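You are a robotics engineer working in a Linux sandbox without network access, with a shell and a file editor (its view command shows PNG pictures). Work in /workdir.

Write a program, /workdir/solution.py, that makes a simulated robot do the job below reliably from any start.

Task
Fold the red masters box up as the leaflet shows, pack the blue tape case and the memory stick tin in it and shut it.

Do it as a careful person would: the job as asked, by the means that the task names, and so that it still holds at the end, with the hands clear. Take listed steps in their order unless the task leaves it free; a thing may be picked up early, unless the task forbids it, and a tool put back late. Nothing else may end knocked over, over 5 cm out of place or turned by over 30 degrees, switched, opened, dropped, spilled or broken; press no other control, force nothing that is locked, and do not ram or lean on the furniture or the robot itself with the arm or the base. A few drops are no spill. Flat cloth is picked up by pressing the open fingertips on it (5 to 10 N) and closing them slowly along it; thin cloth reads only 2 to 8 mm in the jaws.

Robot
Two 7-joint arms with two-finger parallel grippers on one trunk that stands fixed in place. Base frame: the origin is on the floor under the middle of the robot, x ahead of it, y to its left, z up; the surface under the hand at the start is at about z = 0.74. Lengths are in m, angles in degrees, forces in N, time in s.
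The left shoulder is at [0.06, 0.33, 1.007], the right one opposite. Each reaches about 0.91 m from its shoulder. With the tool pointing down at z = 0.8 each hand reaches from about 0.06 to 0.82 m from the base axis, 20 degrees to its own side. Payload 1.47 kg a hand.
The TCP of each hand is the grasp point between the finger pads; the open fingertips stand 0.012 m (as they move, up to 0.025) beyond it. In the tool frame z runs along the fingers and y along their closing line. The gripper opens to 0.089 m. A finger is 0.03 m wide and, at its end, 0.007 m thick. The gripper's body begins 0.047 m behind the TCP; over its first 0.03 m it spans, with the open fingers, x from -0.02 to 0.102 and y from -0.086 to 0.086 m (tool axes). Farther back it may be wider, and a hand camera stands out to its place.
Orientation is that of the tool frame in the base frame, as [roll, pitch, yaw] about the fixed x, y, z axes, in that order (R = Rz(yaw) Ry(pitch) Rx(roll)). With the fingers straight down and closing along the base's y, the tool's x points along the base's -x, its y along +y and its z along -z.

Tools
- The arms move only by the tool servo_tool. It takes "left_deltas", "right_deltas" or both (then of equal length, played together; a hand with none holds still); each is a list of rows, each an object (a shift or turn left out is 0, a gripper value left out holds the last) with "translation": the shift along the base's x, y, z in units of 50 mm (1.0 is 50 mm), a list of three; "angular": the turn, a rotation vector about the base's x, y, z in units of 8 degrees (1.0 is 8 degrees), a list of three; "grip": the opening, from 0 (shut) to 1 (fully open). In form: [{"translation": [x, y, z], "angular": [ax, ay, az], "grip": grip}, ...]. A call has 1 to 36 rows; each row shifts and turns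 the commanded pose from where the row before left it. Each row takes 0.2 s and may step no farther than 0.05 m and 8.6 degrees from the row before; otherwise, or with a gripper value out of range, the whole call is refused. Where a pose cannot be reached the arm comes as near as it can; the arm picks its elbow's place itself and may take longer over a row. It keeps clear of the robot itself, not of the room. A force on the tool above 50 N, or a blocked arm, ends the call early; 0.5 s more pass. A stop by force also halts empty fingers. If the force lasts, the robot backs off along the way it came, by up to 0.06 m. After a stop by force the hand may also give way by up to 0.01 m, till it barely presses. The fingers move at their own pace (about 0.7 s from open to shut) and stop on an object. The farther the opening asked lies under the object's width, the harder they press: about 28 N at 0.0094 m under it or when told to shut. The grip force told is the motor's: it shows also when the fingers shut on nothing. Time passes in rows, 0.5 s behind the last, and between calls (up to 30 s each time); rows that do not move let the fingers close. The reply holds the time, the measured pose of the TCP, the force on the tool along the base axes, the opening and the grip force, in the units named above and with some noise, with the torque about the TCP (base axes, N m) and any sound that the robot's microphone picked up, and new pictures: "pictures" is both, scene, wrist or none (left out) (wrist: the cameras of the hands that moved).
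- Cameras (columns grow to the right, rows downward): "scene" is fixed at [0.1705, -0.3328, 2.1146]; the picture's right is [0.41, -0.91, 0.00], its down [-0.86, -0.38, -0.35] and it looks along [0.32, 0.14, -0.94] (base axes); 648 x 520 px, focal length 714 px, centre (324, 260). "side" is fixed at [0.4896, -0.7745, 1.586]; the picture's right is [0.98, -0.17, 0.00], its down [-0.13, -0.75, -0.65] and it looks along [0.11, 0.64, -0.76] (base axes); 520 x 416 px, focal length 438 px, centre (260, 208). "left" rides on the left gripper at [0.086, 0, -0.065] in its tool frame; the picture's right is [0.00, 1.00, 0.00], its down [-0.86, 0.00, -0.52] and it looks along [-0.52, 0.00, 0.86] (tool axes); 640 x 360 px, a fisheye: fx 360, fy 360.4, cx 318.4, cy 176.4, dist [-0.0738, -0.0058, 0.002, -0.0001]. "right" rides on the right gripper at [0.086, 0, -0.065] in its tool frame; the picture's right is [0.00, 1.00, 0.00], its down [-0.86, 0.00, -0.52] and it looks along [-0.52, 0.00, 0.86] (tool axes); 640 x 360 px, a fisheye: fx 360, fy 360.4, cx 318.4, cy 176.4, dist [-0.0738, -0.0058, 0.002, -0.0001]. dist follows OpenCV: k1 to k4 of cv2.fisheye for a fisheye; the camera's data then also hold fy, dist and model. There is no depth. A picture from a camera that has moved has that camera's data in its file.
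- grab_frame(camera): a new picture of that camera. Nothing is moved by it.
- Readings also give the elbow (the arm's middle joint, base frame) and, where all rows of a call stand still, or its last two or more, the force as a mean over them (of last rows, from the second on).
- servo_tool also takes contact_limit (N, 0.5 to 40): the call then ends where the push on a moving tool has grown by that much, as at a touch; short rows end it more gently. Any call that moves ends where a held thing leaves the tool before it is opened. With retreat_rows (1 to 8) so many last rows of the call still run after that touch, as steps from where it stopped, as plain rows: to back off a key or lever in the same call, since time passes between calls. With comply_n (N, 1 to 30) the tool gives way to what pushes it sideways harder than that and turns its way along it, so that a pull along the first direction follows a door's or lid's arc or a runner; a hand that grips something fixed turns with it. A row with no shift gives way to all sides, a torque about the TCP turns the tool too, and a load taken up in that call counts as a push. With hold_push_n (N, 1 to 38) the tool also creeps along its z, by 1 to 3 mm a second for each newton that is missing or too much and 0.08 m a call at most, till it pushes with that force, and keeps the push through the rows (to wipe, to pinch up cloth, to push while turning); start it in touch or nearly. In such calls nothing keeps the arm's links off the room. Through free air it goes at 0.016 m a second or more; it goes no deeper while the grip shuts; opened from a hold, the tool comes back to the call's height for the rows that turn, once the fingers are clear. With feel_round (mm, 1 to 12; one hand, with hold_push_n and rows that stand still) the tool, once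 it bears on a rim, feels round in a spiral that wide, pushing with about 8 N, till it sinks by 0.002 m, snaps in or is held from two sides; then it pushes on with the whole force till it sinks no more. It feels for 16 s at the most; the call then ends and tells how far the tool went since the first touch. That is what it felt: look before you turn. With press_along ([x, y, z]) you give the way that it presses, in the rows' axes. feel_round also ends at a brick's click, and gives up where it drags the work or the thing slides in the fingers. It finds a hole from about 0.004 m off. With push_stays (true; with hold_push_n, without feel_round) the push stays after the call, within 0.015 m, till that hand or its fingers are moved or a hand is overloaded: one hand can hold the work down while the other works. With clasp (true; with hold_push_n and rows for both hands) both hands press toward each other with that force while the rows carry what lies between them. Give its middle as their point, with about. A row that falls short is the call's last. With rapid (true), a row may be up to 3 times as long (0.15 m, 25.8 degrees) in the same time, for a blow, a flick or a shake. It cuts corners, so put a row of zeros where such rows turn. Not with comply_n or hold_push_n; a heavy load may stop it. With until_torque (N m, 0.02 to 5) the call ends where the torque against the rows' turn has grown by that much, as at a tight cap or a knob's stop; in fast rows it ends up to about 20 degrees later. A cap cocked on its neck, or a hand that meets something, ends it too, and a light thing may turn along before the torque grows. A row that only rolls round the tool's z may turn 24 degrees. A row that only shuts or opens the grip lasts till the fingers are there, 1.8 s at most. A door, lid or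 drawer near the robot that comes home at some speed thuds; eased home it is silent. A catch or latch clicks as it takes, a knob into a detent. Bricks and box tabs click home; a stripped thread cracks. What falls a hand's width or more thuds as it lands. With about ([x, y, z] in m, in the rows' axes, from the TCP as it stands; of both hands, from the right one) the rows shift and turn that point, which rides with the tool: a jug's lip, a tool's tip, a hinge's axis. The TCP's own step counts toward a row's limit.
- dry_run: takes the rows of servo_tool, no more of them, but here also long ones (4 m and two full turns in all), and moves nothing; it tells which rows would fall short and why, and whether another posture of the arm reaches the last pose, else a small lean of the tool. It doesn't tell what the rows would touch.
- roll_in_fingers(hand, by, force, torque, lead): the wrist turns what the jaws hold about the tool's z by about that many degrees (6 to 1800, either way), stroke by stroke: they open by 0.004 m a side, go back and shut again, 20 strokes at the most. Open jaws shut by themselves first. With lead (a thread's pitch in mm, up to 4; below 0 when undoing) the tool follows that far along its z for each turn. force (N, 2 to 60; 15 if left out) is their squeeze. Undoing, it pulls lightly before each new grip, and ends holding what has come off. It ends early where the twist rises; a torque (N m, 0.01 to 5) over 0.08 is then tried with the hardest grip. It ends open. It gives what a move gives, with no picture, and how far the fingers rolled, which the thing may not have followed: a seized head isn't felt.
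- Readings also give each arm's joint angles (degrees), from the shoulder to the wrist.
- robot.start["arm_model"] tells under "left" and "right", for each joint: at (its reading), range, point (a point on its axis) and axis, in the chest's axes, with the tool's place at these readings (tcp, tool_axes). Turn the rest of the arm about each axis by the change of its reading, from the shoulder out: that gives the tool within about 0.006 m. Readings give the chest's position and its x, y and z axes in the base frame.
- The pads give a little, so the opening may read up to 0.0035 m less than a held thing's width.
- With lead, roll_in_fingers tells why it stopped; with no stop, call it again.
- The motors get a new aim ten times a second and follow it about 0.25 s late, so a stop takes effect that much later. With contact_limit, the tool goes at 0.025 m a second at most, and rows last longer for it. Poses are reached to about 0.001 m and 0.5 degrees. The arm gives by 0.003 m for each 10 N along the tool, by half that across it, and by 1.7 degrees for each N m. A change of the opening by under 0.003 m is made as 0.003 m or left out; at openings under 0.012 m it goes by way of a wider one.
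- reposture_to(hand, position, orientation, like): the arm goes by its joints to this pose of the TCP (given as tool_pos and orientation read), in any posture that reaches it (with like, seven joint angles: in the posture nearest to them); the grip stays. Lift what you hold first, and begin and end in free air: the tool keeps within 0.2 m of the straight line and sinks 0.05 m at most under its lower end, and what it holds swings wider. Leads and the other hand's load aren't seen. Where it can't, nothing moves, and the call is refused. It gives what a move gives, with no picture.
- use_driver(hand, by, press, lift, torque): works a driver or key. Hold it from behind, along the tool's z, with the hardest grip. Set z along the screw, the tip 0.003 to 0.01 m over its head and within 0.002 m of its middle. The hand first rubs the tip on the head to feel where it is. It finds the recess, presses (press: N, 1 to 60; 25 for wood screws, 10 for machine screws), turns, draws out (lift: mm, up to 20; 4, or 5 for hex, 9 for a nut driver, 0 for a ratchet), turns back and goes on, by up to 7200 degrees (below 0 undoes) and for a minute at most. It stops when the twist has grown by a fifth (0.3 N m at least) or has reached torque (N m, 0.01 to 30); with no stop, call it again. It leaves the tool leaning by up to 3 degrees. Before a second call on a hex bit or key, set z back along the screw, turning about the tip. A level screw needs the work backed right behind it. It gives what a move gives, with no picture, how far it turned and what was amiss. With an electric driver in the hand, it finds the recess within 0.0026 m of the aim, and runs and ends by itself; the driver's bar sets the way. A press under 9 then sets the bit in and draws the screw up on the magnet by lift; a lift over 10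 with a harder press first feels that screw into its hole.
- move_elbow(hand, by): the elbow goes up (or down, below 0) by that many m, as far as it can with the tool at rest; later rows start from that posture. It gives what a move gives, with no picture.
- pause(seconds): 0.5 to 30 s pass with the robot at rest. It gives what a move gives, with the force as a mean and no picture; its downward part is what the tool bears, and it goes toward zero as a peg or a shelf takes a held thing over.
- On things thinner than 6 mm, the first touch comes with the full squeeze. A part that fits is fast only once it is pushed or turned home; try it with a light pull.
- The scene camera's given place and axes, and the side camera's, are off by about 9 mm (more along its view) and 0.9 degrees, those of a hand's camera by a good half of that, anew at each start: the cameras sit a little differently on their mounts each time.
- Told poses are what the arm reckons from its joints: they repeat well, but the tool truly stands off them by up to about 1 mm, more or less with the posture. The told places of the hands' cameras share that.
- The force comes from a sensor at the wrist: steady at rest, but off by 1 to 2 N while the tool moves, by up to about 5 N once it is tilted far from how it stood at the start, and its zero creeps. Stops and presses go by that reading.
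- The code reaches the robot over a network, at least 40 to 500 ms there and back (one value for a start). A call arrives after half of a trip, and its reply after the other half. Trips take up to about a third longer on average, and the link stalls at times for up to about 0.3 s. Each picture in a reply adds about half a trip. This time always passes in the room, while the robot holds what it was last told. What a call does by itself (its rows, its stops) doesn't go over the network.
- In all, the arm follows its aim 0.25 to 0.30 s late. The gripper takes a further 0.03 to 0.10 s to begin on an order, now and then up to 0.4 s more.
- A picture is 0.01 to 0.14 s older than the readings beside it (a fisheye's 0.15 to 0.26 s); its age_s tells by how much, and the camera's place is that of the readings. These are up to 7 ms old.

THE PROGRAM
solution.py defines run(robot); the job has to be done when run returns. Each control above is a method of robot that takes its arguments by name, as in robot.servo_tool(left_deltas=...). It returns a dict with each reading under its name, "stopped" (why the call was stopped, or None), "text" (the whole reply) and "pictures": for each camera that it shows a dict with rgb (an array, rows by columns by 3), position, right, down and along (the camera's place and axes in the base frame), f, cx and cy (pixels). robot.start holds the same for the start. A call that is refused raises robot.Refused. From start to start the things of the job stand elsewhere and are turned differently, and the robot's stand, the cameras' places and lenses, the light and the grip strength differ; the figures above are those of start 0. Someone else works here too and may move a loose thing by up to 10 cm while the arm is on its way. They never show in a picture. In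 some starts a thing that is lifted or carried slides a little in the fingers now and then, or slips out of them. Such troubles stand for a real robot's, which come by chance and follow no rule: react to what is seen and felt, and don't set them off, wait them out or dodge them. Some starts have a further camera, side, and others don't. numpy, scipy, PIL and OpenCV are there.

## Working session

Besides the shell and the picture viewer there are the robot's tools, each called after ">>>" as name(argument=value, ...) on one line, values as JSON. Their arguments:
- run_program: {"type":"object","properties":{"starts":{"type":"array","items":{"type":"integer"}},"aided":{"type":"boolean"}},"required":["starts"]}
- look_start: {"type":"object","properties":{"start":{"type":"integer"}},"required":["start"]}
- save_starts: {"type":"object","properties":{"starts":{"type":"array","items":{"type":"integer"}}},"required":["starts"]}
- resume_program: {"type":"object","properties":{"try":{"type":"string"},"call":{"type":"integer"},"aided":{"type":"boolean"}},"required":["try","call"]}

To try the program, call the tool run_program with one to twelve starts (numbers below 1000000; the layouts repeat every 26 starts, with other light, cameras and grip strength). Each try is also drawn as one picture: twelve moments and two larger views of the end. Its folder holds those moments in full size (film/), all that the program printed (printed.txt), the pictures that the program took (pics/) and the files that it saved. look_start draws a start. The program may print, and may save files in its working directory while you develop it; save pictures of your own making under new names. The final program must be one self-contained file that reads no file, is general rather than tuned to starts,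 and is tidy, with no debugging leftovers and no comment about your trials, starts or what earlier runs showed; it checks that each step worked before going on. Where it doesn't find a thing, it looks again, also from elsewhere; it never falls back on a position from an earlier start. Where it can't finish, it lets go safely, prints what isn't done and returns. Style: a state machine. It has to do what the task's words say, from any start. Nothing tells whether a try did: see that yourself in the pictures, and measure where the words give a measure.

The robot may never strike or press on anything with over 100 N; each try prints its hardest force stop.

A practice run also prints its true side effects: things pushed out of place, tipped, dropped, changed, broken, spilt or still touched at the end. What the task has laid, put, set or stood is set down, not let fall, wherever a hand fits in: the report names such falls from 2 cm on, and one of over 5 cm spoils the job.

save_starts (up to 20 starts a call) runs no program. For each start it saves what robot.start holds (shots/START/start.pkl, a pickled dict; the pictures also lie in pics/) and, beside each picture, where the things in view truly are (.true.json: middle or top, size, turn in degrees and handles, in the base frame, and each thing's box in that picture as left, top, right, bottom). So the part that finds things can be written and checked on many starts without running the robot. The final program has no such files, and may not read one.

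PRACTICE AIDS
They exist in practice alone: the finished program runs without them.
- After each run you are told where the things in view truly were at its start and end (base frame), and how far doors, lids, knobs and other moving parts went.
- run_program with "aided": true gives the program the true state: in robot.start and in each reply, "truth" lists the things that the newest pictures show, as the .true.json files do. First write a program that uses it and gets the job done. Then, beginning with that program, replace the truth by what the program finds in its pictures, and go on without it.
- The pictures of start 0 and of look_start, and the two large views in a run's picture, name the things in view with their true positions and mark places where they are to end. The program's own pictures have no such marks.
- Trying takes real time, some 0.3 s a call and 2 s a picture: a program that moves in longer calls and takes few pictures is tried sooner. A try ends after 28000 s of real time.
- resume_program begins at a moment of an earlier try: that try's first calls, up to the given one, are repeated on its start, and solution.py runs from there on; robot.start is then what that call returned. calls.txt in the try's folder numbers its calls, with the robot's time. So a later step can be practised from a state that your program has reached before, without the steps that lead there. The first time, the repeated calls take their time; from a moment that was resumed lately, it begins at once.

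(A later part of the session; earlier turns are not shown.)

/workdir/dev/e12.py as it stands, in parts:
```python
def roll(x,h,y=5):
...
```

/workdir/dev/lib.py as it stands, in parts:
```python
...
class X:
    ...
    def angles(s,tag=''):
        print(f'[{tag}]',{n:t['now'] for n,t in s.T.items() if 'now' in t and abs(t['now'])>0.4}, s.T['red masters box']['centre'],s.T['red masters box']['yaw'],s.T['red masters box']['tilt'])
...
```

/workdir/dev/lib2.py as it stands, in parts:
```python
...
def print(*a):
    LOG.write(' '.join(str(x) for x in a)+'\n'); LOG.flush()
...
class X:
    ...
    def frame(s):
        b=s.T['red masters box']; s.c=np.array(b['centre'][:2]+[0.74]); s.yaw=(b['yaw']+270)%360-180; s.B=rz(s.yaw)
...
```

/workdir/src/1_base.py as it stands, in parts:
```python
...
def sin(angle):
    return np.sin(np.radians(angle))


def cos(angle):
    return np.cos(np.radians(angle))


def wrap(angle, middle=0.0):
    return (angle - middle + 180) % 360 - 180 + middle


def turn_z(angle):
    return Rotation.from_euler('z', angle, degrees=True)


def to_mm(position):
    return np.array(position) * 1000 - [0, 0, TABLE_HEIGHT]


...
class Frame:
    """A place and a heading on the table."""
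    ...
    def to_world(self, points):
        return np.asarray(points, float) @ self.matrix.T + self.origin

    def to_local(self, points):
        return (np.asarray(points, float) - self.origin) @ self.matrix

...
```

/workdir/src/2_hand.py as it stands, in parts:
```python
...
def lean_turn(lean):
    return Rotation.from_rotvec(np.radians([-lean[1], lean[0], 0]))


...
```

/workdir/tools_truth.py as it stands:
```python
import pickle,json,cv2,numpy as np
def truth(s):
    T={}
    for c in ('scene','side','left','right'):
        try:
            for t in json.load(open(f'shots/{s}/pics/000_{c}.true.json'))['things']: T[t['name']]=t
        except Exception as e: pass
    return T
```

>>> run_program(starts=[10,21,4], aided=true)

```text
start 10: the program ran to its end; ended at 57 s after 26 calls; force stops 0; side effects: none; picture: runs/054_start10/film.png
truly, at the start (base frame, m): red masters box middle [0.633, -0.098, 0.741], turned 114.0 degrees; blue tape case middle [0.489, 0.121, 0.748], turned -85.0 degrees; red masters box inside top [0.631, -0.098, 0.743], turned 114.0 degrees; memory stick tin middle [0.541, -0.359, 0.748], turned -83.0 degrees; red masters box left lid wing middle [0.512, -0.264, 0.741], turned to 0.0 degrees (shut 90.0, open 0.0); red masters box lid middle [0.472, -0.171, 0.741], turned to 0.0 degrees (shut 90.0, open 0.0); red masters box lid flap middle [0.399, -0.204, 0.741], turned to 0.0 degrees (shut 90.0, open 0.0); red masters box left back ear middle [0.597, -0.235, 0.741], turned to 0.0 degrees (shut 90.0, open 0.0); red masters box back wall middle [0.55, -0.135, 0.741], turned to 0.0 degrees (shut 90.0, open 0.0); red masters box right back ear middle [0.505, -0.035, 0.741], turned to 0.0 degrees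 (shut 90.0, open 0.0); red masters box left side middle [0.679, -0.198, 0.741], turned to 0.0 degrees (shut 90.0, open 0.0); red masters box right lid wing middle [0.428, -0.08, 0.741], turned to 0.0 degrees (shut 90.0, open 0.0); red masters box right side middle [0.587, 0.003, 0.741], turned to 0.0 degrees (shut 90.0, open 0.0); red masters box right front ear middle [0.671, 0.041, 0.741], turned to 0.0 degrees (shut 90.0, open 0.0); red masters box left front ear middle [0.762, -0.16, 0.741], turned to 0.0 degrees (shut 90.0, open 0.0); red masters box front wall middle [0.715, -0.06, 0.741], turned to -0.0 degrees (shut 90.0, open 0.0)
truly, at the end (base frame, m): red masters box middle [0.633, -0.098, 0.741], turned 114.0 degrees; blue tape case middle [0.489, 0.121, 0.748], turned -85.0 degrees; red masters box inside top [0.631, -0.098, 0.743], turned 114.0 degrees; memory stick tin middle [0.541, -0.359, 0.748], turned -83.0 degrees; red masters box lid middle [0.472, -0.171, 0.741], turned to 0.0 degrees (shut 90.0, open 0.0); red masters box back wall middle [0.55, -0.135, 0.741], turned to 0.0 degrees (shut 90.0, open 0.0); red masters box right lid wing middle [0.428, -0.08, 0.741], turned to 0.0 degrees (shut 90.0, open 0.0); red masters box lid flap middle [0.399, -0.204, 0.741], turned to 0.0 degrees (shut 90.0, open 0.0); red masters box right back ear middle [0.505, -0.035, 0.741], turned to 0.0 degrees (shut 90.0, open 0.0); red masters box left lid wing middle [0.512, -0.264, 0.741], turned to 0.0 degrees (shut 90.0, open 0.0); red masters box left back ear middle [0.597, -0.235, 0.741], turned to 0.0 degrees (shut 90.0, open 0.0); red masters box right side middle [0.587, 0.003, 0.741], turned to 0.0 degrees (shut 90.0, open 0.0); red masters box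 left side middle [0.679, -0.198, 0.741], turned to 0.0 degrees (shut 90.0, open 0.0); red masters box front wall middle [0.715, -0.06, 0.741], turned to -0.0 degrees (shut 90.0, open 0.0); red masters box right front ear middle [0.671, 0.041, 0.741], turned to 0.0 degrees (shut 90.0, open 0.0); red masters box wall top middle [0.736, -0.051, 0.741], turned to 0.0 degrees (shut 90.0, open 0.0)
truly, parts that move: red masters box left lid wing turns from 90 (shut) to 0 (open) degrees: 0 at the start, 0 to 0 on the way, 0 at the end; red masters box lid turns from 90 (shut) to 0 (open) degrees: 0 at the start, 0 to 0 on the way, 0 at the end; red masters box lid flap turns from 90 (shut) to 0 (open) degrees: 0 at the start, 0 to 0 on the way, 0 at the end; red masters box left back ear turns from 90 (shut) to 0 (open) degrees: 0 at the start, 0 to 0 on the way, 0 at the end; red masters box back wall turns from 90 (shut) to 0 (open) degrees: 0 at the start, 0 to 0 on the way, 0 at the end; red masters box right back ear turns from 90 (shut) to 0 (open) degrees: 0 at the start, 0 to 0 on the way, 0 at the end; red masters box left side turns from 90 (shut) to 0 (open) degrees: 0 at the start, 0 to 0 on the way, 0 at the end; red masters box right lid wing turns from 90 (shut) to 0 (open) degrees: 0 at the start, 0 to 0 on the way, 0 at the end

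start 21: the program ran to its end; ended at 55 s after 26 calls; force stops 0; side effects: none; picture: runs/054_start21/film.png
truly, at the start (base frame, m): red masters box middle [0.58, 0.074, 0.741], turned -79.0 degrees; blue tape case middle [0.492, 0.266, 0.748], turned -90.0 degrees; red masters box inside top [0.582, 0.075, 0.743], turned -79.0 degrees; memory stick tin middle [0.497, -0.181, 0.748], turned 18.0 degrees; red masters box right front ear middle [0.511, -0.051, 0.741], turned to 0.0 degrees (shut 90.0, open 0.0); red masters box right side middle [0.601, -0.034, 0.741], turned to 0.0 degrees (shut 90.0, open 0.0); red masters box wall top middle [0.469, 0.053, 0.741], turned to 0.0 degrees (shut 90.0, open 0.0); red masters box inner wall middle [0.447, 0.049, 0.741], turned to 0.0 degrees (shut 90.0, open 0.0); red masters box front wall middle [0.491, 0.057, 0.741], turned to -0.0 degrees (shut 90.0, open 0.0); red masters box right back ear middle [0.689, -0.017, 0.741], turned to 0.0 degrees (shut 90.0, open 0.0); red masters box left front ear middle [0.469, 0.165, 0.741], turned to 0.0 degrees (shut 90.0, open 0.0); red masters box back wall middle [0.669, 0.091, 0.741], turned to 0.0 degrees (shut 90.0, open 0.0); red masters box left side middle [0.559, 0.183, 0.741], turned to 0.0 degrees (shut 90.0, open 0.0); red masters box right lid wing middle [0.775, 0.009, 0.741], turned to 0.0 degrees (shut 90.0, open 0.0); red masters box left back ear middle [0.648, 0.2, 0.741], turned to 0.0 degrees (shut 90.0, open 0.0); red masters box lid middle [0.753, 0.107, 0.741], turned to 0.0 degrees (shut 90.0, open 0.0)
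truly, at the end (base frame, m): red masters box middle [0.58, 0.074, 0.741], turned -79.0 degrees; blue tape case middle [0.492, 0.266, 0.748], turned -90.0 degrees; red masters box inside top [0.582, 0.075, 0.743], turned -79.0 degrees; memory stick tin middle [0.497, -0.181, 0.748], turned 18.0 degrees; red masters box front wall middle [0.491, 0.057, 0.741], turned to -0.0 degrees (shut 90.0, open 0.0); red masters box wall top middle [0.469, 0.053, 0.741], turned to 0.0 degrees (shut 90.0, open 0.0); red masters box inner wall middle [0.447, 0.049, 0.741], turned to 0.0 degrees (shut 90.0, open 0.0); red masters box left side middle [0.559, 0.183, 0.741], turned to 0.0 degrees (shut 90.0, open 0.0); red masters box left front ear middle [0.469, 0.165, 0.741], turned to 0.0 degrees (shut 90.0, open 0.0); red masters box back wall middle [0.669, 0.091, 0.741], turned to 0.0 degrees (shut 90.0, open 0.0); red masters box right side middle [0.601, -0.034, 0.741], turned to 0.0 degrees (shut 90.0, open 0.0); red masters box right front ear middle [0.511, -0.051, 0.741], turned to 0.0 degrees (shut 90.0, open 0.0); red masters box left back ear middle [0.648, 0.2, 0.741], turned to 0.0 degrees (shut 90.0, open 0.0); red masters box right back ear middle [0.689, -0.017, 0.741], turned to 0.0 degrees (shut 90.0, open 0.0); red masters box lid middle [0.753, 0.107, 0.741], turned to 0.0 degrees (shut 90.0, open 0.0); red masters box left lid wing middle [0.737, 0.207, 0.741], turned to 0.0 degrees (shut 90.0, open 0.0)
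truly, parts that move: red masters box right front ear turns from 90 (shut) to 0 (open) degrees: 0 at the start, 0 to 0 on the way, 0 at the end; red masters box right side turns from 90 (shut) to 0 (open) degrees: 0 at the start, 0 to 0 on the way, 0 at the end; red masters box wall top turns from 90 (shut) to 0 (open) degrees: 0 at the start, 0 to 0 on the way, 0 at the end; red masters box inner wall turns from 90 (shut) to 0 (open) degrees: 0 at the start, 0 to 0 on the way, 0 at the end; red masters box front wall turns from 90 (shut) to 0 (open) degrees: -0 at the start, -0 to -0 on the way, -0 at the end; red masters box right back ear turns from 90 (shut) to 0 (open) degrees: 0 at the start, 0 to 0 on the way, 0 at the end; red masters box left front ear turns from 90 (shut) to 0 (open) degrees: 0 at the start, 0 to 0 on the way, 0 at the end; red masters box back wall turns from 90 (shut) to 0 (open) degrees: 0 at the start, 0 to 0 on the way, 0 at the end

start 4: the program ran to its end; ended at 55 s after 26 calls; force stops 0; side effects: none; picture: runs/054_start4/film.png
truly, at the start (base frame, m): red masters box middle [0.55, -0.074, 0.741], turned -75.0 degrees; blue tape case middle [0.532, 0.156, 0.748], turned -87.0 degrees; red masters box inside top [0.552, -0.074, 0.743], turned -75.0 degrees; memory stick tin middle [0.567, -0.385, 0.748], turned -85.0 degrees; red masters box right front ear middle [0.491, -0.205, 0.741], turned to 0.0 degrees (shut 90.0, open 0.0); red masters box right side middle [0.579, -0.181, 0.741], turned to 0.0 degrees (shut 90.0, open 0.0); red masters box inner wall middle [0.42, -0.11, 0.741], turned to -0.0 degrees (shut 90.0, open 0.0); red masters box wall top middle [0.441, -0.104, 0.741],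 turned to -0.0 degrees (shut 90.0, open 0.0); red masters box front wall middle [0.463, -0.098, 0.741], turned to -0.0 degrees (shut 90.0, open 0.0); red masters box left front ear middle [0.433, 0.008, 0.741], turned to 0.0 degrees (shut 90.0, open 0.0); red masters box right back ear middle [0.666, -0.157, 0.741], turned to 0.0 degrees (shut 90.0, open 0.0); red masters box left side middle [0.521, 0.033, 0.741], turned to 0.0 degrees (shut 90.0, open 0.0); red masters box back wall middle [0.638, -0.051, 0.741], turned to 0.0 degrees (shut 90.0, open 0.0); red masters box left back ear middle [0.608, 0.056, 0.741], turned to 0.0 degrees (shut 90.0, open 0.0); red masters box right lid wing middle [0.749, -0.125, 0.741], turned to 0.0 degrees (shut 90.0, open 0.0)
truly, at the end (base frame, m): red masters box middle [0.55, -0.074, 0.741], turned -75.0 degrees; blue tape case middle [0.532, 0.156, 0.748], turned -87.0 degrees; red masters box inside top [0.552, -0.074, 0.743], turned -75.0 degrees; memory stick tin middle [0.567, -0.385, 0.748], turned -85.0 degrees; red masters box front wall middle [0.463, -0.098, 0.741], turned to -0.0 degrees (shut 90.0, open 0.0); red masters box wall top middle [0.441, -0.104, 0.741], turned to -0.0 degrees (shut 90.0, open 0.0); red masters box inner wall middle [0.42, -0.11, 0.741], turned to -0.0 degrees (shut 90.0, open 0.0); red masters box left side middle [0.521, 0.033, 0.741], turned to 0.0 degrees (shut 90.0, open 0.0); red masters box left front ear middle [0.433, 0.008, 0.741], turned to 0.0 degrees (shut 90.0, open 0.0); red masters box back wall middle [0.638, -0.051, 0.741], turned to 0.0 degrees (shut 90.0, open 0.0); red masters box right side middle [0.579, -0.181, 0.741], turned to 0.0 degrees (shut 90.0, open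 0.0); red masters box right front ear middle [0.491, -0.205, 0.741], turned to 0.0 degrees (shut 90.0, open 0.0); red masters box left back ear middle [0.608, 0.056, 0.741], turned to 0.0 degrees (shut 90.0, open 0.0); red masters box right back ear middle [0.666, -0.157, 0.741], turned to 0.0 degrees (shut 90.0, open 0.0); red masters box lid middle [0.72, -0.028, 0.741], turned to 0.0 degrees (shut 90.0, open 0.0); red masters box left lid wing middle [0.696, 0.07, 0.741], turned to 0.0 degrees (shut 90.0, open 0.0)
truly, parts that move: red masters box right front ear turns from 90 (shut) to 0 (open) degrees: 0 at the start, 0 to 0 on the way, 0 at the end; red masters box right side turns from 90 (shut) to 0 (open) degrees: 0 at the start, 0 to 0 on the way, 0 at the end; red masters box inner wall turns from 90 (shut) to 0 (open) degrees: -0 at the start, -0 to -0 on the way, -0 at the end; red masters box wall top turns from 90 (shut) to 0 (open) degrees: -0 at the start, -0 to -0 on the way, -0 at the end; red masters box front wall turns from 90 (shut) to 0 (open) degrees: -0 at the start, -0 to -0 on the way, -0 at the end; red masters box left front ear turns from 90 (shut) to 0 (open) degrees: 0 at the start, 0 to 0 on the way, 0 at the end; red masters box right back ear turns from 90 (shut) to 0 (open) degrees: 0 at the start, 0 to 0 on the way, 0 at the end; red masters box left side turns from 90 (shut) to 0 (open) degrees: 0 at the start, 0 to 0 on the way, 0 at the end
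```

```bash
cd /workdir; python3 - <<'EOF'
import pickle,cv2,numpy as np
S=[pickle.load(open(f'runs/054_start{s}/survey.pkl','rb')) for s in (10,21,4)]
print(S[0]['L0'].keys())
rows=[]
for ks in (('L0','L1'),('L2','R0')): rows.append(np.hstack([S[1][k]['rgb'] for k in ks]))
rows.append(np.hstack([cv2.resize(s[k]['rgb'][40:300,190:450],(213,213),interpolation=cv2.INTER_AREA) for s in S for k in ('blue tape case','memory stick tin')]+[np.zeros((213,2,3),np.uint8)]))
rows.append(np.hstack([cv2.resize(s['scene']['rgb'],(426,342),interpolation=cv2.INTER_AREA) for s in S]+[np.zeros((342,2,3),np.uint8)]))
cv2.imwrite('v/a.png',np.vstack(rows)[:,:,::-1])
EOF
```

```text
dict_keys(['position', 'right', 'down', 'along', 'f', 'cx', 'cy', 'fy', 'dist', 'model', 'age_s', 'rgb'])
```

View /workdir/v/a.png

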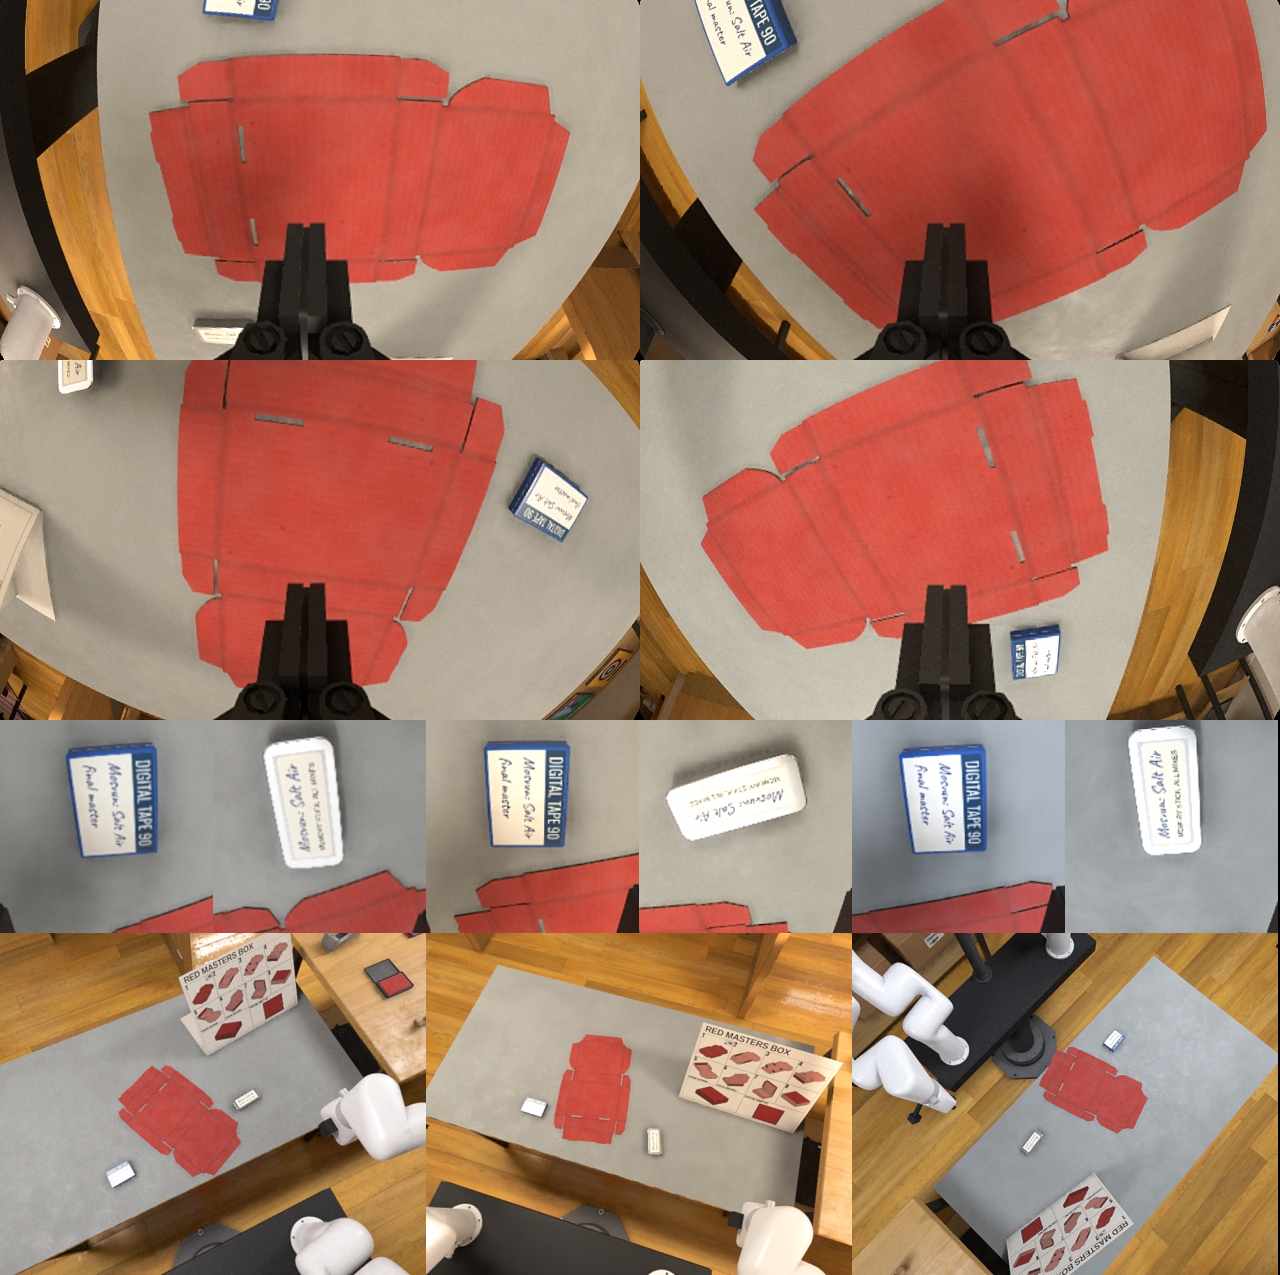

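```bash
cd /workdir && cat > src/3_box.py <<'EOF'

# ---------------------------------------------------------------- the box

CARD = 3.0
FRONT_HINGE, BACK_HINGE, SIDE_HINGE, EAR_HINGE = -71.5, 71.5, 91.5, 68.0
WALL, WALL_TOP, INNER_WALL = 38.1, 6.8, 35.0
LID_HINGE, FLAP_HINGE, WING_HINGE = 109.6, 242.5, 87.0
WING, FLAP = 29.5, 31.0
RIM = WALL + CARD


def mirrored(half):
    return half + [(x, -y) for x, y in reversed(half)]


def blank_panels():
    """name: (parent, a point on its hinge, the way that it stands out when flat, its outline when flat)"""
    panels = {
        'floor': (None, None, None, mirrored([(-71.5, 91.5), (71.5, 91.5)])),
        'front': ('floor', (FRONT_HINGE, 0), (-1, 0), mirrored([(-109.6, 90.5), (-71.5, 90.5)])),
        'wall top': ('front', (-109.6, 0), (-1, 0), mirrored([(-116.4, 88), (-109.6, 88)])),
        'inner': ('wall top', (-116.4, 0), (-1, 0),
                  mirrored([(-152, 33), (-155.5, 35), (-155.5, 67), (-152, 69), (-152, 88), (-116.4, 88)])),
        'back': ('floor', (BACK_HINGE, 0), (1, 0), mirrored([(71.5, 90.5), (109.6, 90.5)])),
        'lid': ('back', (LID_HINGE, 0), (1, 0), mirrored([(109.6, 87), (242.5, 87)])),
        'flap': ('lid', (FLAP_HINGE, 0), (1, 0), mirrored([(242.5, 81), (273.5, 70)])),
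    }
    ear = [(68, 94), (113, 94), (113, 113), (100, 128), (68, 128)]
    wing = [(117, 87), (121, 98), (128, 107), (138, 113), (150, 116.5), (226, 116.5), (237, 87)]
    for s in (1, -1):
        panels['side', s] = ('floor', (0, s * SIDE_HINGE), (0, s),
                             [(-68, s * 91.5), (-68, s * 129.5), (68, s * 129.5), (68, s * 91.5)])
        panels['wing', s] = ('lid', (0, s * WING_HINGE), (0, s), [(x, s * y) for x, y in wing])
        for end in (1, -1):
            panels['ear', s, end] = (('side', s), (end * EAR_HINGE, 0), (end, 0), [(end * x, s * y) for x, y in ear])
    return panels


class BoxShape:
    """The card's panels, and points along their borders, for any fold angles."""

    def __init__(self):
        self.panels = blank_panels()
        self.rows, points, normals = {}, [], []
        for name, (_, _, _, outline) in self.panels.items():
            outline, first = np.array(outline, float), len(points)
            sense = np.sign(cv2.contourArea(outline.astype(np.float32), oriented=True))
            for a, b in zip(outline, np.roll(outline, -1, axis=0)):
                length = np.linalg.norm(b - a)
                count = int(length / 4) + 1
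                points += [a + (b - a) * (i + 0.5) / count for i in range(count)]
                normals += [np.array([b[1] - a[1], a[0] - b[0]]) * sense / length] * count
            self.rows[name] = slice(first, len(points))
        self.flat = np.c_[points, np.full(len(points), CARD / 2)]
        self.flat_normals = np.c_[normals, np.zeros(len(points))]

    def folded(self, angles):
        """The border points in the middle of the card, their outward normals and the panels' normals."""
        placed = {None: (np.eye(3), np.zeros(3))}
        points, outward, faces = (np.empty_like(self.flat) for _ in range(3))
        for name, (parent, hinge, out, _) in self.panels.items():
            matrix, shift = placed[parent]
            if angles.get(name):
                fold = lean_turn(-np.array(out) * angles[name]).as_matrix()
                pivot = np.array([*hinge, CARD / 2])
                matrix, shift = matrix @ fold, shift + matrix @ (pivot - fold @ pivot)
            placed[name], rows = (matrix, shift), self.rows[name]
            points[rows] = self.flat[rows] @ matrix.T + shift
            outward[rows] = self.flat_normals[rows] @ matrix.T
            faces[rows] = matrix[:, 2]
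        return points, outward, faces


BOX = BoxShape()

EOF
cat > src/4_vision.py <<'EOF'

# ---------------------------------------------------------------- seeing

class View:
    """A picture and its camera. mount is the camera's error: a shift and a turn in its own axes."""

    def __init__(self, picture, mount):
        self.rgb = np.asarray(picture['rgb'], np.float32)
        self.lens, self.mount = picture, mount
        self.position = to_mm(picture['position'])
        self.axes = np.array([picture['right'], picture['down'], picture['along']])
        red, green, blue = cv2.split(self.rgb)
        self.redness = np.minimum(red - green, red - 2 * green + blue)
        self.red = cv2.GaussianBlur(self.redness, (0, 0), 0.8) > 0.2 * (red + green) + 4

    def project(self, points, mount=None):
        mount = self.mount if mount is None else mount
        turn = Rotation.from_rotvec(np.radians(mount[3:])).as_matrix()
        seen = ((points - self.position) @ self.axes.T - mount[:3]) @ turn
        lens = self.lens
        if lens.get('model') == 'fisheye':
            radius = np.maximum(np.hypot(seen[..., 0], seen[..., 1]), 1e-9)
            angle = np.minimum(np.arctan2(radius, seen[..., 2]), 1.5)
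            scale = angle * np.polyval([*lens['dist'][::-1], 1], angle ** 2) / radius
        else:
            scale = 1 / np.maximum(seen[..., 2], 1)
        return seen[..., :2] * scale[..., None] * [lens['f'], lens.get('fy', lens['f'])] + [lens['cx'], lens['cy']]

    def inside(self, pixels, margin=3):
        return np.all((pixels >= margin) & (pixels < np.array(self.rgb.shape[1::-1]) - 1 - margin), axis=-1)

    def from_above(self, frame, half_x, half_y, z, scale):
        """The plane at height z round a frame, with x along the columns and y along the rows, and its points."""
        x, y = np.meshgrid(np.arange(-half_x, half_x + scale / 2, scale), np.arange(-half_y, half_y + scale / 2, scale))
        points = frame.to_world(np.dstack([x, y, np.full_like(x, z)]))
        return sample(self.rgb, self.project(points)), points


def sample(image, pixels):
    pixels = pixels.astype(np.float32)
    return cv2.remap(image, pixels[..., 0], pixels[..., 1], cv2.INTER_LINEAR)


def box_mask(view, pixels):
    mask = np.zeros(view.red.shape, np.uint8)
    for rows in BOX.rows.values():
        cv2.fillPoly(mask, [np.round(pixels[rows] * 8).astype(np.int32)], 1, shift=3)
    return mask


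def match_outline(view, frame, angles, reach):
    """Pair points of the box's expected outline with the red edge found within reach mm of them.
    Gives the points' numbers, their offsets to the seen face, the edges' pixels, the normals in
    mm per pixel, and how many points were looked for."""
    points, outward, faces = BOX.folded(angles)
    eye = frame.to_local(view.position)
    facing = np.sum((eye - points) * faces, axis=1) / np.linalg.norm(eye - points, axis=1)
    offsets = faces * np.sign(facing)[:, None] * CARD / 2
    points = points + offsets
    pixels = view.project(frame.to_world(points))
    along = view.project(frame.to_world(points + np.cross(faces, outward))) - pixels
    normals = along[:, ::-1] * [1, -1] / np.maximum(np.linalg.norm(along, axis=1), 1e-6)[:, None]
    normals *= np.sign(np.sum((view.project(frame.to_world(points + outward)) - pixels) * normals, axis=1))[:, None]
    mm_per_pixel = np.linalg.norm(eye - points, axis=1) / view.lens['f']
    mask = cv2.dilate(box_mask(view, pixels), np.ones((2, 2), np.uint8)).astype(np.float32)
    beyond = pixels[:, None] + normals[:, None] * np.array([3, 5, 8])[:, None]
    free = (sample(mask, beyond).max(axis=1) < 0.1) & view.inside(pixels, 8) & (np.abs(facing) > 0.2)
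    rows = np.flatnonzero(free)
    if len(rows) == 0:
        return rows, offsets[rows], pixels[rows], normals[rows], 0
    span = int(reach / np.median(mm_per_pixel[rows])) + 5
    steps = np.arange(-span, span + 1)
    lines = pixels[rows, None] + normals[rows, None] * steps[:, None]
    redness, colour = sample(view.redness, lines), sample(view.rgb, lines)
    inner, outer = redness[:, :-6], redness[:, 6:]
    card = inner > 0.2 * (colour[:, :-6, 0] + colour[:, :-6, 1]) + 4
    ground = (outer < 0.25 * inner) & (colour[:, 6:].max(axis=2) > 45) & view.inside(lines[:, 6:])
    half = (inner + outer) / 2
    crossing = card & ground & (redness[:, 3:-3] >= half) & (redness[:, 4:-2] < half)
    nearest = np.argmin(np.where(crossing, np.abs(steps[3:-3]), 1e3), axis=1)
    hit = np.flatnonzero(crossing.any(axis=1))
    at = nearest[hit]
    high, low = redness[hit, at + 3], redness[hit, at + 4]
    distance = steps[at + 3] + (high - half[hit, at]) / (high - low)
    found = rows[hit]
    return (found, offsets[found], pixels[found] + normals[found] * distance[:, None],
            normals[found] * mm_per_pixel[found, None], len(rows))


def fit_box(views, frame, angles, loose=None, calibrate=False, reaches=(14, 7, 4, 3)):
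    """Fit the box's place, the fold angles in loose (name: spread) and, with calibrate, the cameras'
    mounts to the red outline. Gives the frame, the angles, and the points that fit: number and share."""
    loose = loose or {}
    mounts = list({id(view.mount): view.mount for view in views}.values()) if calibrate else []
    start = np.array([frame.x, frame.y, frame.yaw, *[angles.get(name, 0) for name in loose], *np.zeros(6 * len(mounts))])
    spread = np.array([100, 100, 30, *loose.values(), *[4, 4, 4, 0.5, 0.5, 0.5] * len(mounts)])

    def unpack(values):
        own = {id(mount): values[3 + len(loose) + 6 * i:][:6] for i, mount in enumerate(mounts)}
        return Frame(*values[:3]), {**angles, **dict(zip(loose, values[3:]))}, own

    def gaps(values):
        place, folds, own = unpack(values)
        points = BOX.folded(folds)[0]
        return np.concatenate([
            np.sum((view.project(place.to_world(points[rows] + offsets), own.get(id(view.mount))) - pixels) * normals, axis=1)
            for view, (rows, offsets, pixels, normals, _) in zip(views, matches)])

    values = start.copy()
    for reach in reaches:
        place, folds, _ = unpack(values)
        matches = [match_outline(view, place, folds, reach) for view in views]
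        for _ in range(4):
            gap = gaps(values)
            slopes = np.array([gaps(values + 0.01 * unit) - gap for unit in np.eye(len(values))]).T / 0.01
            weights = 1 / (1 + (gap / (reach / 4)) ** 2) ** 2 / 2
            values += np.linalg.solve(slopes.T @ (slopes * weights[:, None]) + np.diag(1.0 / spread ** 2),
                                      (start - values) / spread ** 2 - slopes.T @ (weights * gap))
        for mount in mounts:
            mount[:] = unpack(values)[2][id(mount)]
    fitting = int(np.sum(np.abs(gaps(values)) < 2))
    return (*unpack(values)[:2], fitting, fitting / max(1, sum(match[4] for match in matches)))

EOF
cat > dev/tv.py <<'EOF'
import glob,pickle,sys,time
exec(''.join(open(f).read() for f in sorted(glob.glob('/workdir/src/[1-4]*.py'))))
np.set_printoptions(suppress=True,precision=2,linewidth=200)
def tframe(T):
    b=T['red masters box']; return Frame(b['centre'][0]*1000,b['centre'][1]*1000,wrap(b['yaw']+90))
EOF
cat > dev/t1.py <<'EOF'
exec(open('/workdir/dev/tv.py').read())
acc=[]
for s in (10,21,4):
    S=pickle.load(open(f'runs/054_start{s}/survey.pkl','rb')); F=tframe(S['truth'])
    m={'L':np.zeros(6),'R':np.zeros(6)}; V=[View(S[k],m[k[0]]) for k in ('L0','L1','L2','R0','R1')]
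    t=time.time(); G,_,n,sh=fit_box(V,F,{},calibrate=True,reaches=(20,10,5,3,3))
    print(s,F.to_local(G.origin),round(wrap(G.yaw-F.yaw),2),n,round(sh,2),m,round(time.time()-t,1))
    for v in V:
        g,_,n,sh=fit_box([v],G,{}); print('   ',G.to_local(g.origin),round(g.yaw-G.yaw,2),n,round(sh,2))
        c=G.to_world([60,0,0]); im,p=v.from_above(Frame(c[0],c[1],G.yaw),230,140,3,1/3)
        ok=v.inside(v.project(p))&(im.max(axis=2)>70); im[~ok]=np.nan; acc+=[im,im[::-1]]
im=np.nan_to_num(np.nanmedian(acc,axis=0))[420:].astype(np.uint8).copy(); np.save('v/blank.npy',im)
red=im[...,0].astype(float)-im[...,1]; red=cv2.GaussianBlur(red,(0,0),1)
cs,_=cv2.findContours((red>np.median(red[50:150,500:900])/2).astype(np.uint8),cv2.RETR_LIST,cv2.CHAIN_APPROX_NONE)
for c in sorted(cs,key=len)[-2:]: print([tuple(np.round(p/3+[-170,0],1).tolist()) for p in cv2.approxPolyDP(c,1.6,True)[:,0]])
for p in BOX.flat: cv2.circle(im,(int(round((p[0]+170)*3)),int(round(p[1]*3))),1,(0,255,255),-1)
cv2.imwrite('v/a.png',im[::-1,:,::-1])
EOF
python3 dev/t1.py 2>&1 | grep -v -i warn
```

```text
10 [-1.8   0.84  0.  ] 0.54 1226 0.84 {'L': array([-4.13, -6.52,  4.37, -0.4 ,  0.02, -0.29]), 'R': array([ 7.93, -4.99,  9.49,  0.36,  0.15, -0.23])} 0.2
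    [ 0.13 -0.11  0.  ] 0.04 307 0.87
    [0.12 0.4  0.  ] -0.07 207 0.83
    [3.78 0.03 0.  ] 0.01 231 0.8
    [-0.21  0.02  0.  ] -0.02 305 0.87
    [ 1.66 -0.12  0.  ] -0.05 199 0.92
21 [-0.23  0.17  0.  ] -0.3 1231 0.85 {'L': array([ 5.53,  2.14, -5.79,  0.26, -0.2 ,  0.49]), 'R': array([ 4.99,  1.57,  0.05, -0.35,  0.44, -0.34])} 0.2
    [ 0.14 -0.26  0.  ] 0.07 304 0.86
    [-0.02  0.23  0.  ] 0.17 234 0.83
    [-3.14  0.14  0.  ] -0.16 206 0.76
    [-0.1  -0.06  0.  ] 0.01 284 0.87
    [ 3.31 -0.06  0.  ] -0.01 206 0.92
4 [-1.18 -0.78  0.  ] 0.53 1194 0.82 {'L': array([ 4.69, -0.35, -2.27,  0.29,  0.86,  0.07]), 'R': array([ 1.62,  5.35,  5.26,  0.13,  0.44, -0.61])} 0.2
    [-0.11  0.43  0.  ] 0.2 304 0.87
    [-0.22 -0.63  0.  ] -0.1 233 0.82
    [-2.57 -0.09  0.  ] 0.02 215 0.79
    [0.34 0.03 0.  ] -0.04 278 0.86
    [4.43 0.17 0.  ] 0.09 198 0.91
[(-65.3, 32.7), (-62.7, 33.7), (-62.3, 64.3), (-62.7, 66.7), (-64.3, 68.3), (-67.7, 66.0), (-67.3, 35.0)]
[(-152.0, 0.0), (-152.0, 30.7), (-155.0, 35.7), (-155.3, 63.3), (-151.7, 69.0), (-152.0, 83.3), (-150.3, 85.7), (-147.0, 86.7), (-140.3, 86.7), (-127.7, 88.3), (-116.0, 88.3), (-111.7, 89.3), (-109.7, 93.7), (-117.0, 96.3), (-117.0, 116.7), (-113.0, 120.0), (-99.0, 126.7), (-95.0, 127.7), (-70.3, 127.3), (-66.7, 129.0), (-62.0, 129.7), (38.7, 129.7), (69.0, 129.0), (71.7, 127.3), (94.7, 127.3), (113.7, 117.7), (114.3, 116.3), (114.7, 105.0), (114.0, 96.0), (111.0, 94.7), (75.3, 95.0), (71.7, 94.3), (71.3, 92.7), (74.3, 91.3), (86.3, 92.0), (109.0, 91.7), (113.3, 88.0), (116.7, 89.0), (117.7, 92.7), (120.0, 96.3), (129.0, 105.3), (139.0, 111.7), (148.0, 116.0), (156.0, 117.0), (225.0, 116.3), (227.0, 113.3), (235.0, 91.3), (237.3, 88.0), (242.7, 86.7), (245.0, 81.7), (269.7, 72.0), (273.3, 69.0), (273.0, 0.0)]
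```

View /workdir/v/a.png

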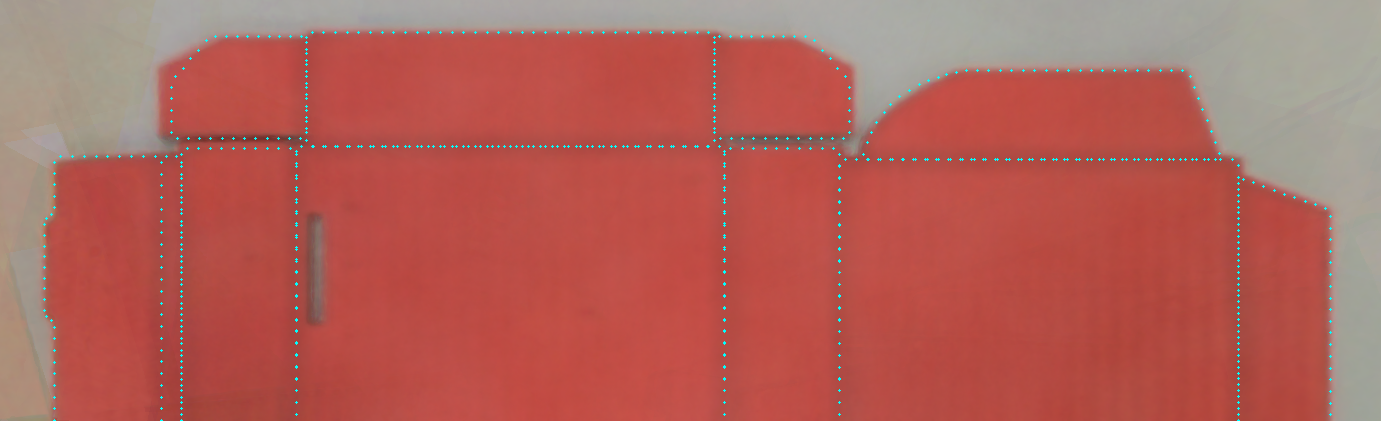

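```bash
cd /workdir && python3 - <<'EOF'
s=open('src/3_box.py').read()
s=s.replace("""    ear = [(68, 94), (113, 94), (113, 113), (100, 128), (68, 128)]
    wing = [(117, 87), (121, 98), (128, 107), (138, 113), (150, 116.5), (226, 116.5), (237, 87)]
""","""    ears = {-1: [(-68, 95), (-117, 95), (-117, 117.5), (-96.5, 127.5), (-68, 127.5)],
            1: [(68, 95), (114.5, 95), (114.5, 117), (95, 127.5), (68, 127.5)]}
    wing = [(116.5, 87), (117.5, 93), (128, 104.5), (139, 112), (151, 116.7), (226, 116.7), (236.5, 87)]
""").replace("[(end * x, s * y) for x, y in ear])","[(x, s * y) for x, y in ears[end]])")
s=s.replace("[(-109.6, 90.5), (-71.5, 90.5)]","[(-109.6, 91.5), (-71.5, 91.5)]").replace("[(71.5, 90.5), (109.6, 90.5)]","[(71.5, 91.5), (109.6, 91.5)]")
s=s.replace("[(-116.4, 88), (-109.6, 88)]","[(-116.4, 88.5), (-109.6, 88.5)]").replace("[(-152, 33), (-155.5, 35), (-155.5, 67), (-152, 69), (-152, 88), (-116.4, 88)]","[(-152, 32), (-155.3, 36), (-155.3, 64), (-152, 68), (-152, 86), (-116.4, 88.5)]")
s=s.replace("[(242.5, 81), (273.5, 70)]","[(242.5, 82.5), (273.3, 70.5)]")
open('src/3_box.py','w').write(s)
EOF
python3 dev/t1.py 2>&1 | grep -v -i warn | head -18; python3 - <<'EOF'
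exec(open('/workdir/dev/tv.py').read())
from tools_truth import truth
A={}
for s in range(26):
    t=truth(s); t=t if isinstance(t,dict) else {x['name']:x for x in t}
    F=tframe(t)
    for k,v in t.items():
        if 'ear' in k and 'pivot' in v: A.setdefault(k,[]).append([*F.to_local(np.array(v['pivot'])*1000)[:2],*F.to_local(np.array(v['centre'])*1000)[:2]])
for k,v in A.items(): print(k,np.mean(v,0))
EOF
```

```text
10 [-1.84  0.97  0.  ] 0.61 1299 0.9 {'L': array([-5.65, -6.09,  4.96, -0.33,  0.22, -0.23]), 'R': array([ 6.94, -4.69,  9.43,  0.43,  0.25, -0.29])} 0.2
    [ 0.08 -0.06  0.  ] 0.04 326 0.93
    [0.06 0.43 0.  ] -0.11 216 0.88
    [3.03 0.05 0.  ] -0.02 247 0.85
    [-0.18 -0.01  0.  ] -0.01 321 0.94
    [ 0.2 -0.1  0. ] -0.01 212 1.0
21 [-0.44  0.04  0.  ] -0.21 1302 0.9 {'L': array([ 5.55,  2.48, -5.73,  0.3 , -0.19,  0.39]), 'R': array([ 4.32,  0.81, -0.05, -0.45,  0.54, -0.39])} 0.2
    [ 0.09 -0.21  0.  ] 0.03 322 0.93
    [-0.09  0.48  0.  ] 0.13 241 0.86
    [-1.95  0.35  0.  ] -0.15 226 0.84
    [-0.   -0.11  0.  ] 0.02 302 0.93
    [ 1.45 -0.01  0.  ] -0.0 214 0.96
4 [-0.91 -0.68  0.  ] 0.78 1246 0.86 {'L': array([ 4.2 , -0.58, -2.17,  0.26,  0.99, -0.13]), 'R': array([ 1.57,  4.61,  5.52,  0.03,  0.49, -0.86])} 0.2
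    [-0.12  0.33  0.  ] 0.06 323 0.92
    [-0.26 -0.47  0.  ] -0.09 242 0.86
    [-4.19 -0.11  0.  ] 0.03 223 0.83
    [ 0.15 -0.04  0.  ] -0.01 292 0.92
    [2.49 0.07 0.  ] 0.02 209 0.95
red masters box left front ear [-68.   111.32 -91.52 110.48]
red masters box right front ear [ -68.3  -111.15  -91.82 -110.31]
red masters box left back ear [ 68.26 111.21  90.07 110.21]
red masters box right back ear [  68.03 -111.29   89.76 -110.44]
```

```bash
cd /workdir && cat >> src/4_vision.py <<'EOF'

def search_box(view, angles):
    """A rough place for the box from its red patch in a view of the whole table, or None."""
    area = Frame(600, 0)
    points = view.from_above(area, 400, 560, CARD, 8)[1]
    red = sample(view.red.astype(np.float32), view.project(points)) > 0.5
    count, labels, stats, _ = cv2.connectedComponentsWithStats(
        cv2.morphologyEx(red.astype(np.uint8), cv2.MORPH_CLOSE, np.ones((2, 2), np.uint8)))
    if count < 2:
        return None
    middle = points[labels == 1 + np.argmax(stats[1:, cv2.CC_STAT_AREA])].mean(axis=0)
    shape = BOX.folded(angles)[0]
    seen = cv2.blur(view.red.astype(np.float32), (3, 3)) - 0.5
    best, best_score = None, 0
    for yaw in range(-180, 180, 5):
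        origin = middle - turn_z(yaw).apply((shape.min(axis=0) + shape.max(axis=0)) / 2)
        pixels = view.project(Frame(*origin[:2], yaw).to_world(shape))
        mask = box_mask(view, pixels)
        left, top, width, height = cv2.boundingRect(mask)
        if width == 0:
            continue
        around = np.pad(seen, 25)[top:top + height + 50, left:left + width + 50]
        scores = cv2.matchTemplate(around, mask[top:top + height, left:left + width].astype(np.float32), cv2.TM_CCORR)
        _, score, _, shift = cv2.minMaxLoc(scores)
        if score > best_score:
            base = view.project(origin)
            slopes = np.array([view.project(origin + unit) - base for unit in np.eye(3)[:2]]).T
            best, best_score = Frame(*(origin[:2] + np.linalg.solve(slopes, np.array(shift) - 25)), yaw), score
    return best


class Item:
    """A flat thing to pack. Its frame has x along its length."""

    def __init__(self, name, size, blue, side):
        self.name, self.blue, self.side = name, blue, side
        self.length, self.width, self.height = size
        self.frame = None
        self.packed = False

    def corners(self):
        return self.frame.to_world([(a * self.length / 2, b * self.width / 2, 0) for a in (1, -1) for b in (1, -1)])


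def rectangle_kernel(half_length, half_width, yaw, size, scale):
    x, y = np.meshgrid(*[np.arange(-size, size + 1) * scale] * 2)
    return (np.abs(x * cos(yaw) + y * sin(yaw)) <= half_length) & (np.abs(y * cos(yaw) - x * sin(yaw)) <= half_width)


def search_item(view, item, area, half_x, half_y):
    """A rough place for the item in the area: a bright patch of its size, blue or not as it is, or None."""
    scale = 3
    image, points = view.from_above(area, half_x, half_y, item.height, scale)
    brightness = image.min(axis=2)
    grey = (image.max(axis=2) < 1.35 * brightness) & (brightness > 50)
    if grey.sum() < 100:
        return None
    table = np.median(image[grey], axis=0)
    ground = cv2.medianBlur(np.where(grey, brightness, table.min()).astype(np.uint8), 61)
    balanced = image / table
    blue = (balanced[..., 2] > 1.35 * balanced[..., 0]) & (balanced[..., 2] > 0.35)
    patch = (blue | (brightness > 1.13 * ground)).astype(np.float32)
    best, best_score = None, 0.3
    for yaw in range(0, 180, 10):
        face, gap, ring = (rectangle_kernel(item.length / 2 + more, item.width / 2 + more, yaw, 26, scale)
                           for more in (0, 5, 18))
        ring &= ~gap
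        scores = cv2.filter2D(patch, -1, face / face.sum() - 2.0 * ring / ring.sum(), borderType=cv2.BORDER_CONSTANT)
        blueness = cv2.filter2D(blue.astype(np.float32), -1, gap / face.sum(), borderType=cv2.BORDER_CONSTANT)
        scores[(blueness > 0.05) != item.blue] = 0
        _, score, _, (column, row) = cv2.minMaxLoc(scores)
        if score > best_score:
            best, best_score = Frame(*points[row, column, :2], area.yaw + yaw), score
    return best


def fit_item(view, item, frame):
    """The place near frame at which the item's top has edges all round, or None."""
    scale, half = 0.5, 75
    for turns in (np.arange(-12, 13, 2), np.arange(-2, 2.1, 0.5)):
        results = []
        for yaw in frame.yaw + turns:
            image = view.from_above(Frame(frame.x, frame.y, yaw), half, half, item.height, scale)[0]
            image = np.log(cv2.GaussianBlur(image, (0, 0), 1.2) + 20)
            score, shift, weakest = 0, [], 1
            for axis, size, other in ((1, item.length, item.width), (0, item.width, item.length)):
                middle, band = int(half / scale), int((other / 2 - 8) / scale)
                slope = np.take(np.gradient(image, axis=axis), range(middle - band, middle + band), axis=1 - axis)
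                edges = np.sqrt(np.linalg.norm(slope.mean(axis=1 - axis), axis=1))
                edges = cv2.dilate(edges[:, None], np.ones((3, 1)))[:, 0]
                shifts, apart = np.arange(-24, 25), int(size / 2 / scale)
                pairs = edges[middle + shifts - apart] * edges[middle + shifts + apart]
                score += np.sqrt(pairs.max())
                weakest = min(weakest, pairs.max())
                shift.append(shifts[np.argmax(pairs)] * scale)
            results.append((score, weakest, *Frame(frame.x, frame.y, yaw).to_world([*shift, 0])[:2], yaw))
        _, weakest, *place = max(results)
        frame = Frame(*place)
    return frame if weakest > 0.02 else None

EOF
cat > dev/t2.py <<'EOF'
exec(open('/workdir/dev/tv.py').read())
from tools_truth import truth
items=[Item('blue tape case',(80,57,16),True,1),Item('memory stick tin',(94,44,17),False,-1)]
def err(f,t): 
    if f is None: return 'None'
    return f"({f.x-t['centre'][0]*1000:.1f},{f.y-t['centre'][1]*1000:.1f},{wrap(2*(f.yaw-t['yaw']))/2:.1f})"
for s in range(26):
    st=pickle.load(open(f'shots/{s}/start.pkl','rb')); T=truth(s); T=T if isinstance(T,dict) else {x['name']:x for x in T}
    v=View(st['pictures']['scene'],np.zeros(6)); t=time.time(); f=search_box(v,{}); F=tframe(T); g,_,n,sh=fit_box([v],f,{})
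    print(s,F.to_local(f.origin)[:2],round(wrap(f.yaw-F.yaw)),F.to_local(g.origin)[:2],round(wrap(g.yaw-F.yaw),1),n,round(sh,2),*[err(search_item(v,i,Frame(560,0),260,600),T[i.name]) for i in items],round(time.time()-t,1))
for s in (10,21,4):
    S=pickle.load(open(f'runs/054_start{s}/survey.pkl','rb')); F=tframe(S['truth'])
    m={'L':np.zeros(6),'R':np.zeros(6)}; V=[View(S[k],m[k[0]]) for k in ('L0','L1','L2','R0','R1')]
    fit_box(V,F,{},calibrate=True,reaches=(20,10,5,3,3))
    for i,h in zip(items,'LR'):
        t=S['truth'][i.name]; o=[err(search_item(View(S['scene'],np.zeros(6)),i,Frame(560,0),260,600),t)]
        for k in ('','2'):
            v=View(S[i.name+k],m[h]); f=search_item(v,i,Frame(t['centre'][0]*1000,t['centre'][1]*1000),180,180); o+=[err(f,t),err(f and fit_item(v,i,f),t)]
        print(s,i.name,*o)
EOF
PYTHONPATH=. python3 dev/t2.py
```

```text
Traceback (most recent call last):
  File "/workdir/dev/t2.py", line 1, in <module>
    exec(open('/workdir/dev/tv.py').read())
    ~~~~^^^^^^^^^^^^^^^^^^^^^^^^^^^^^^^^^^^
  File "<string>", line 2, in <module>
  File "<string>", line 9, in <module>
ModuleNotFoundError: No module named 'cv2'
```

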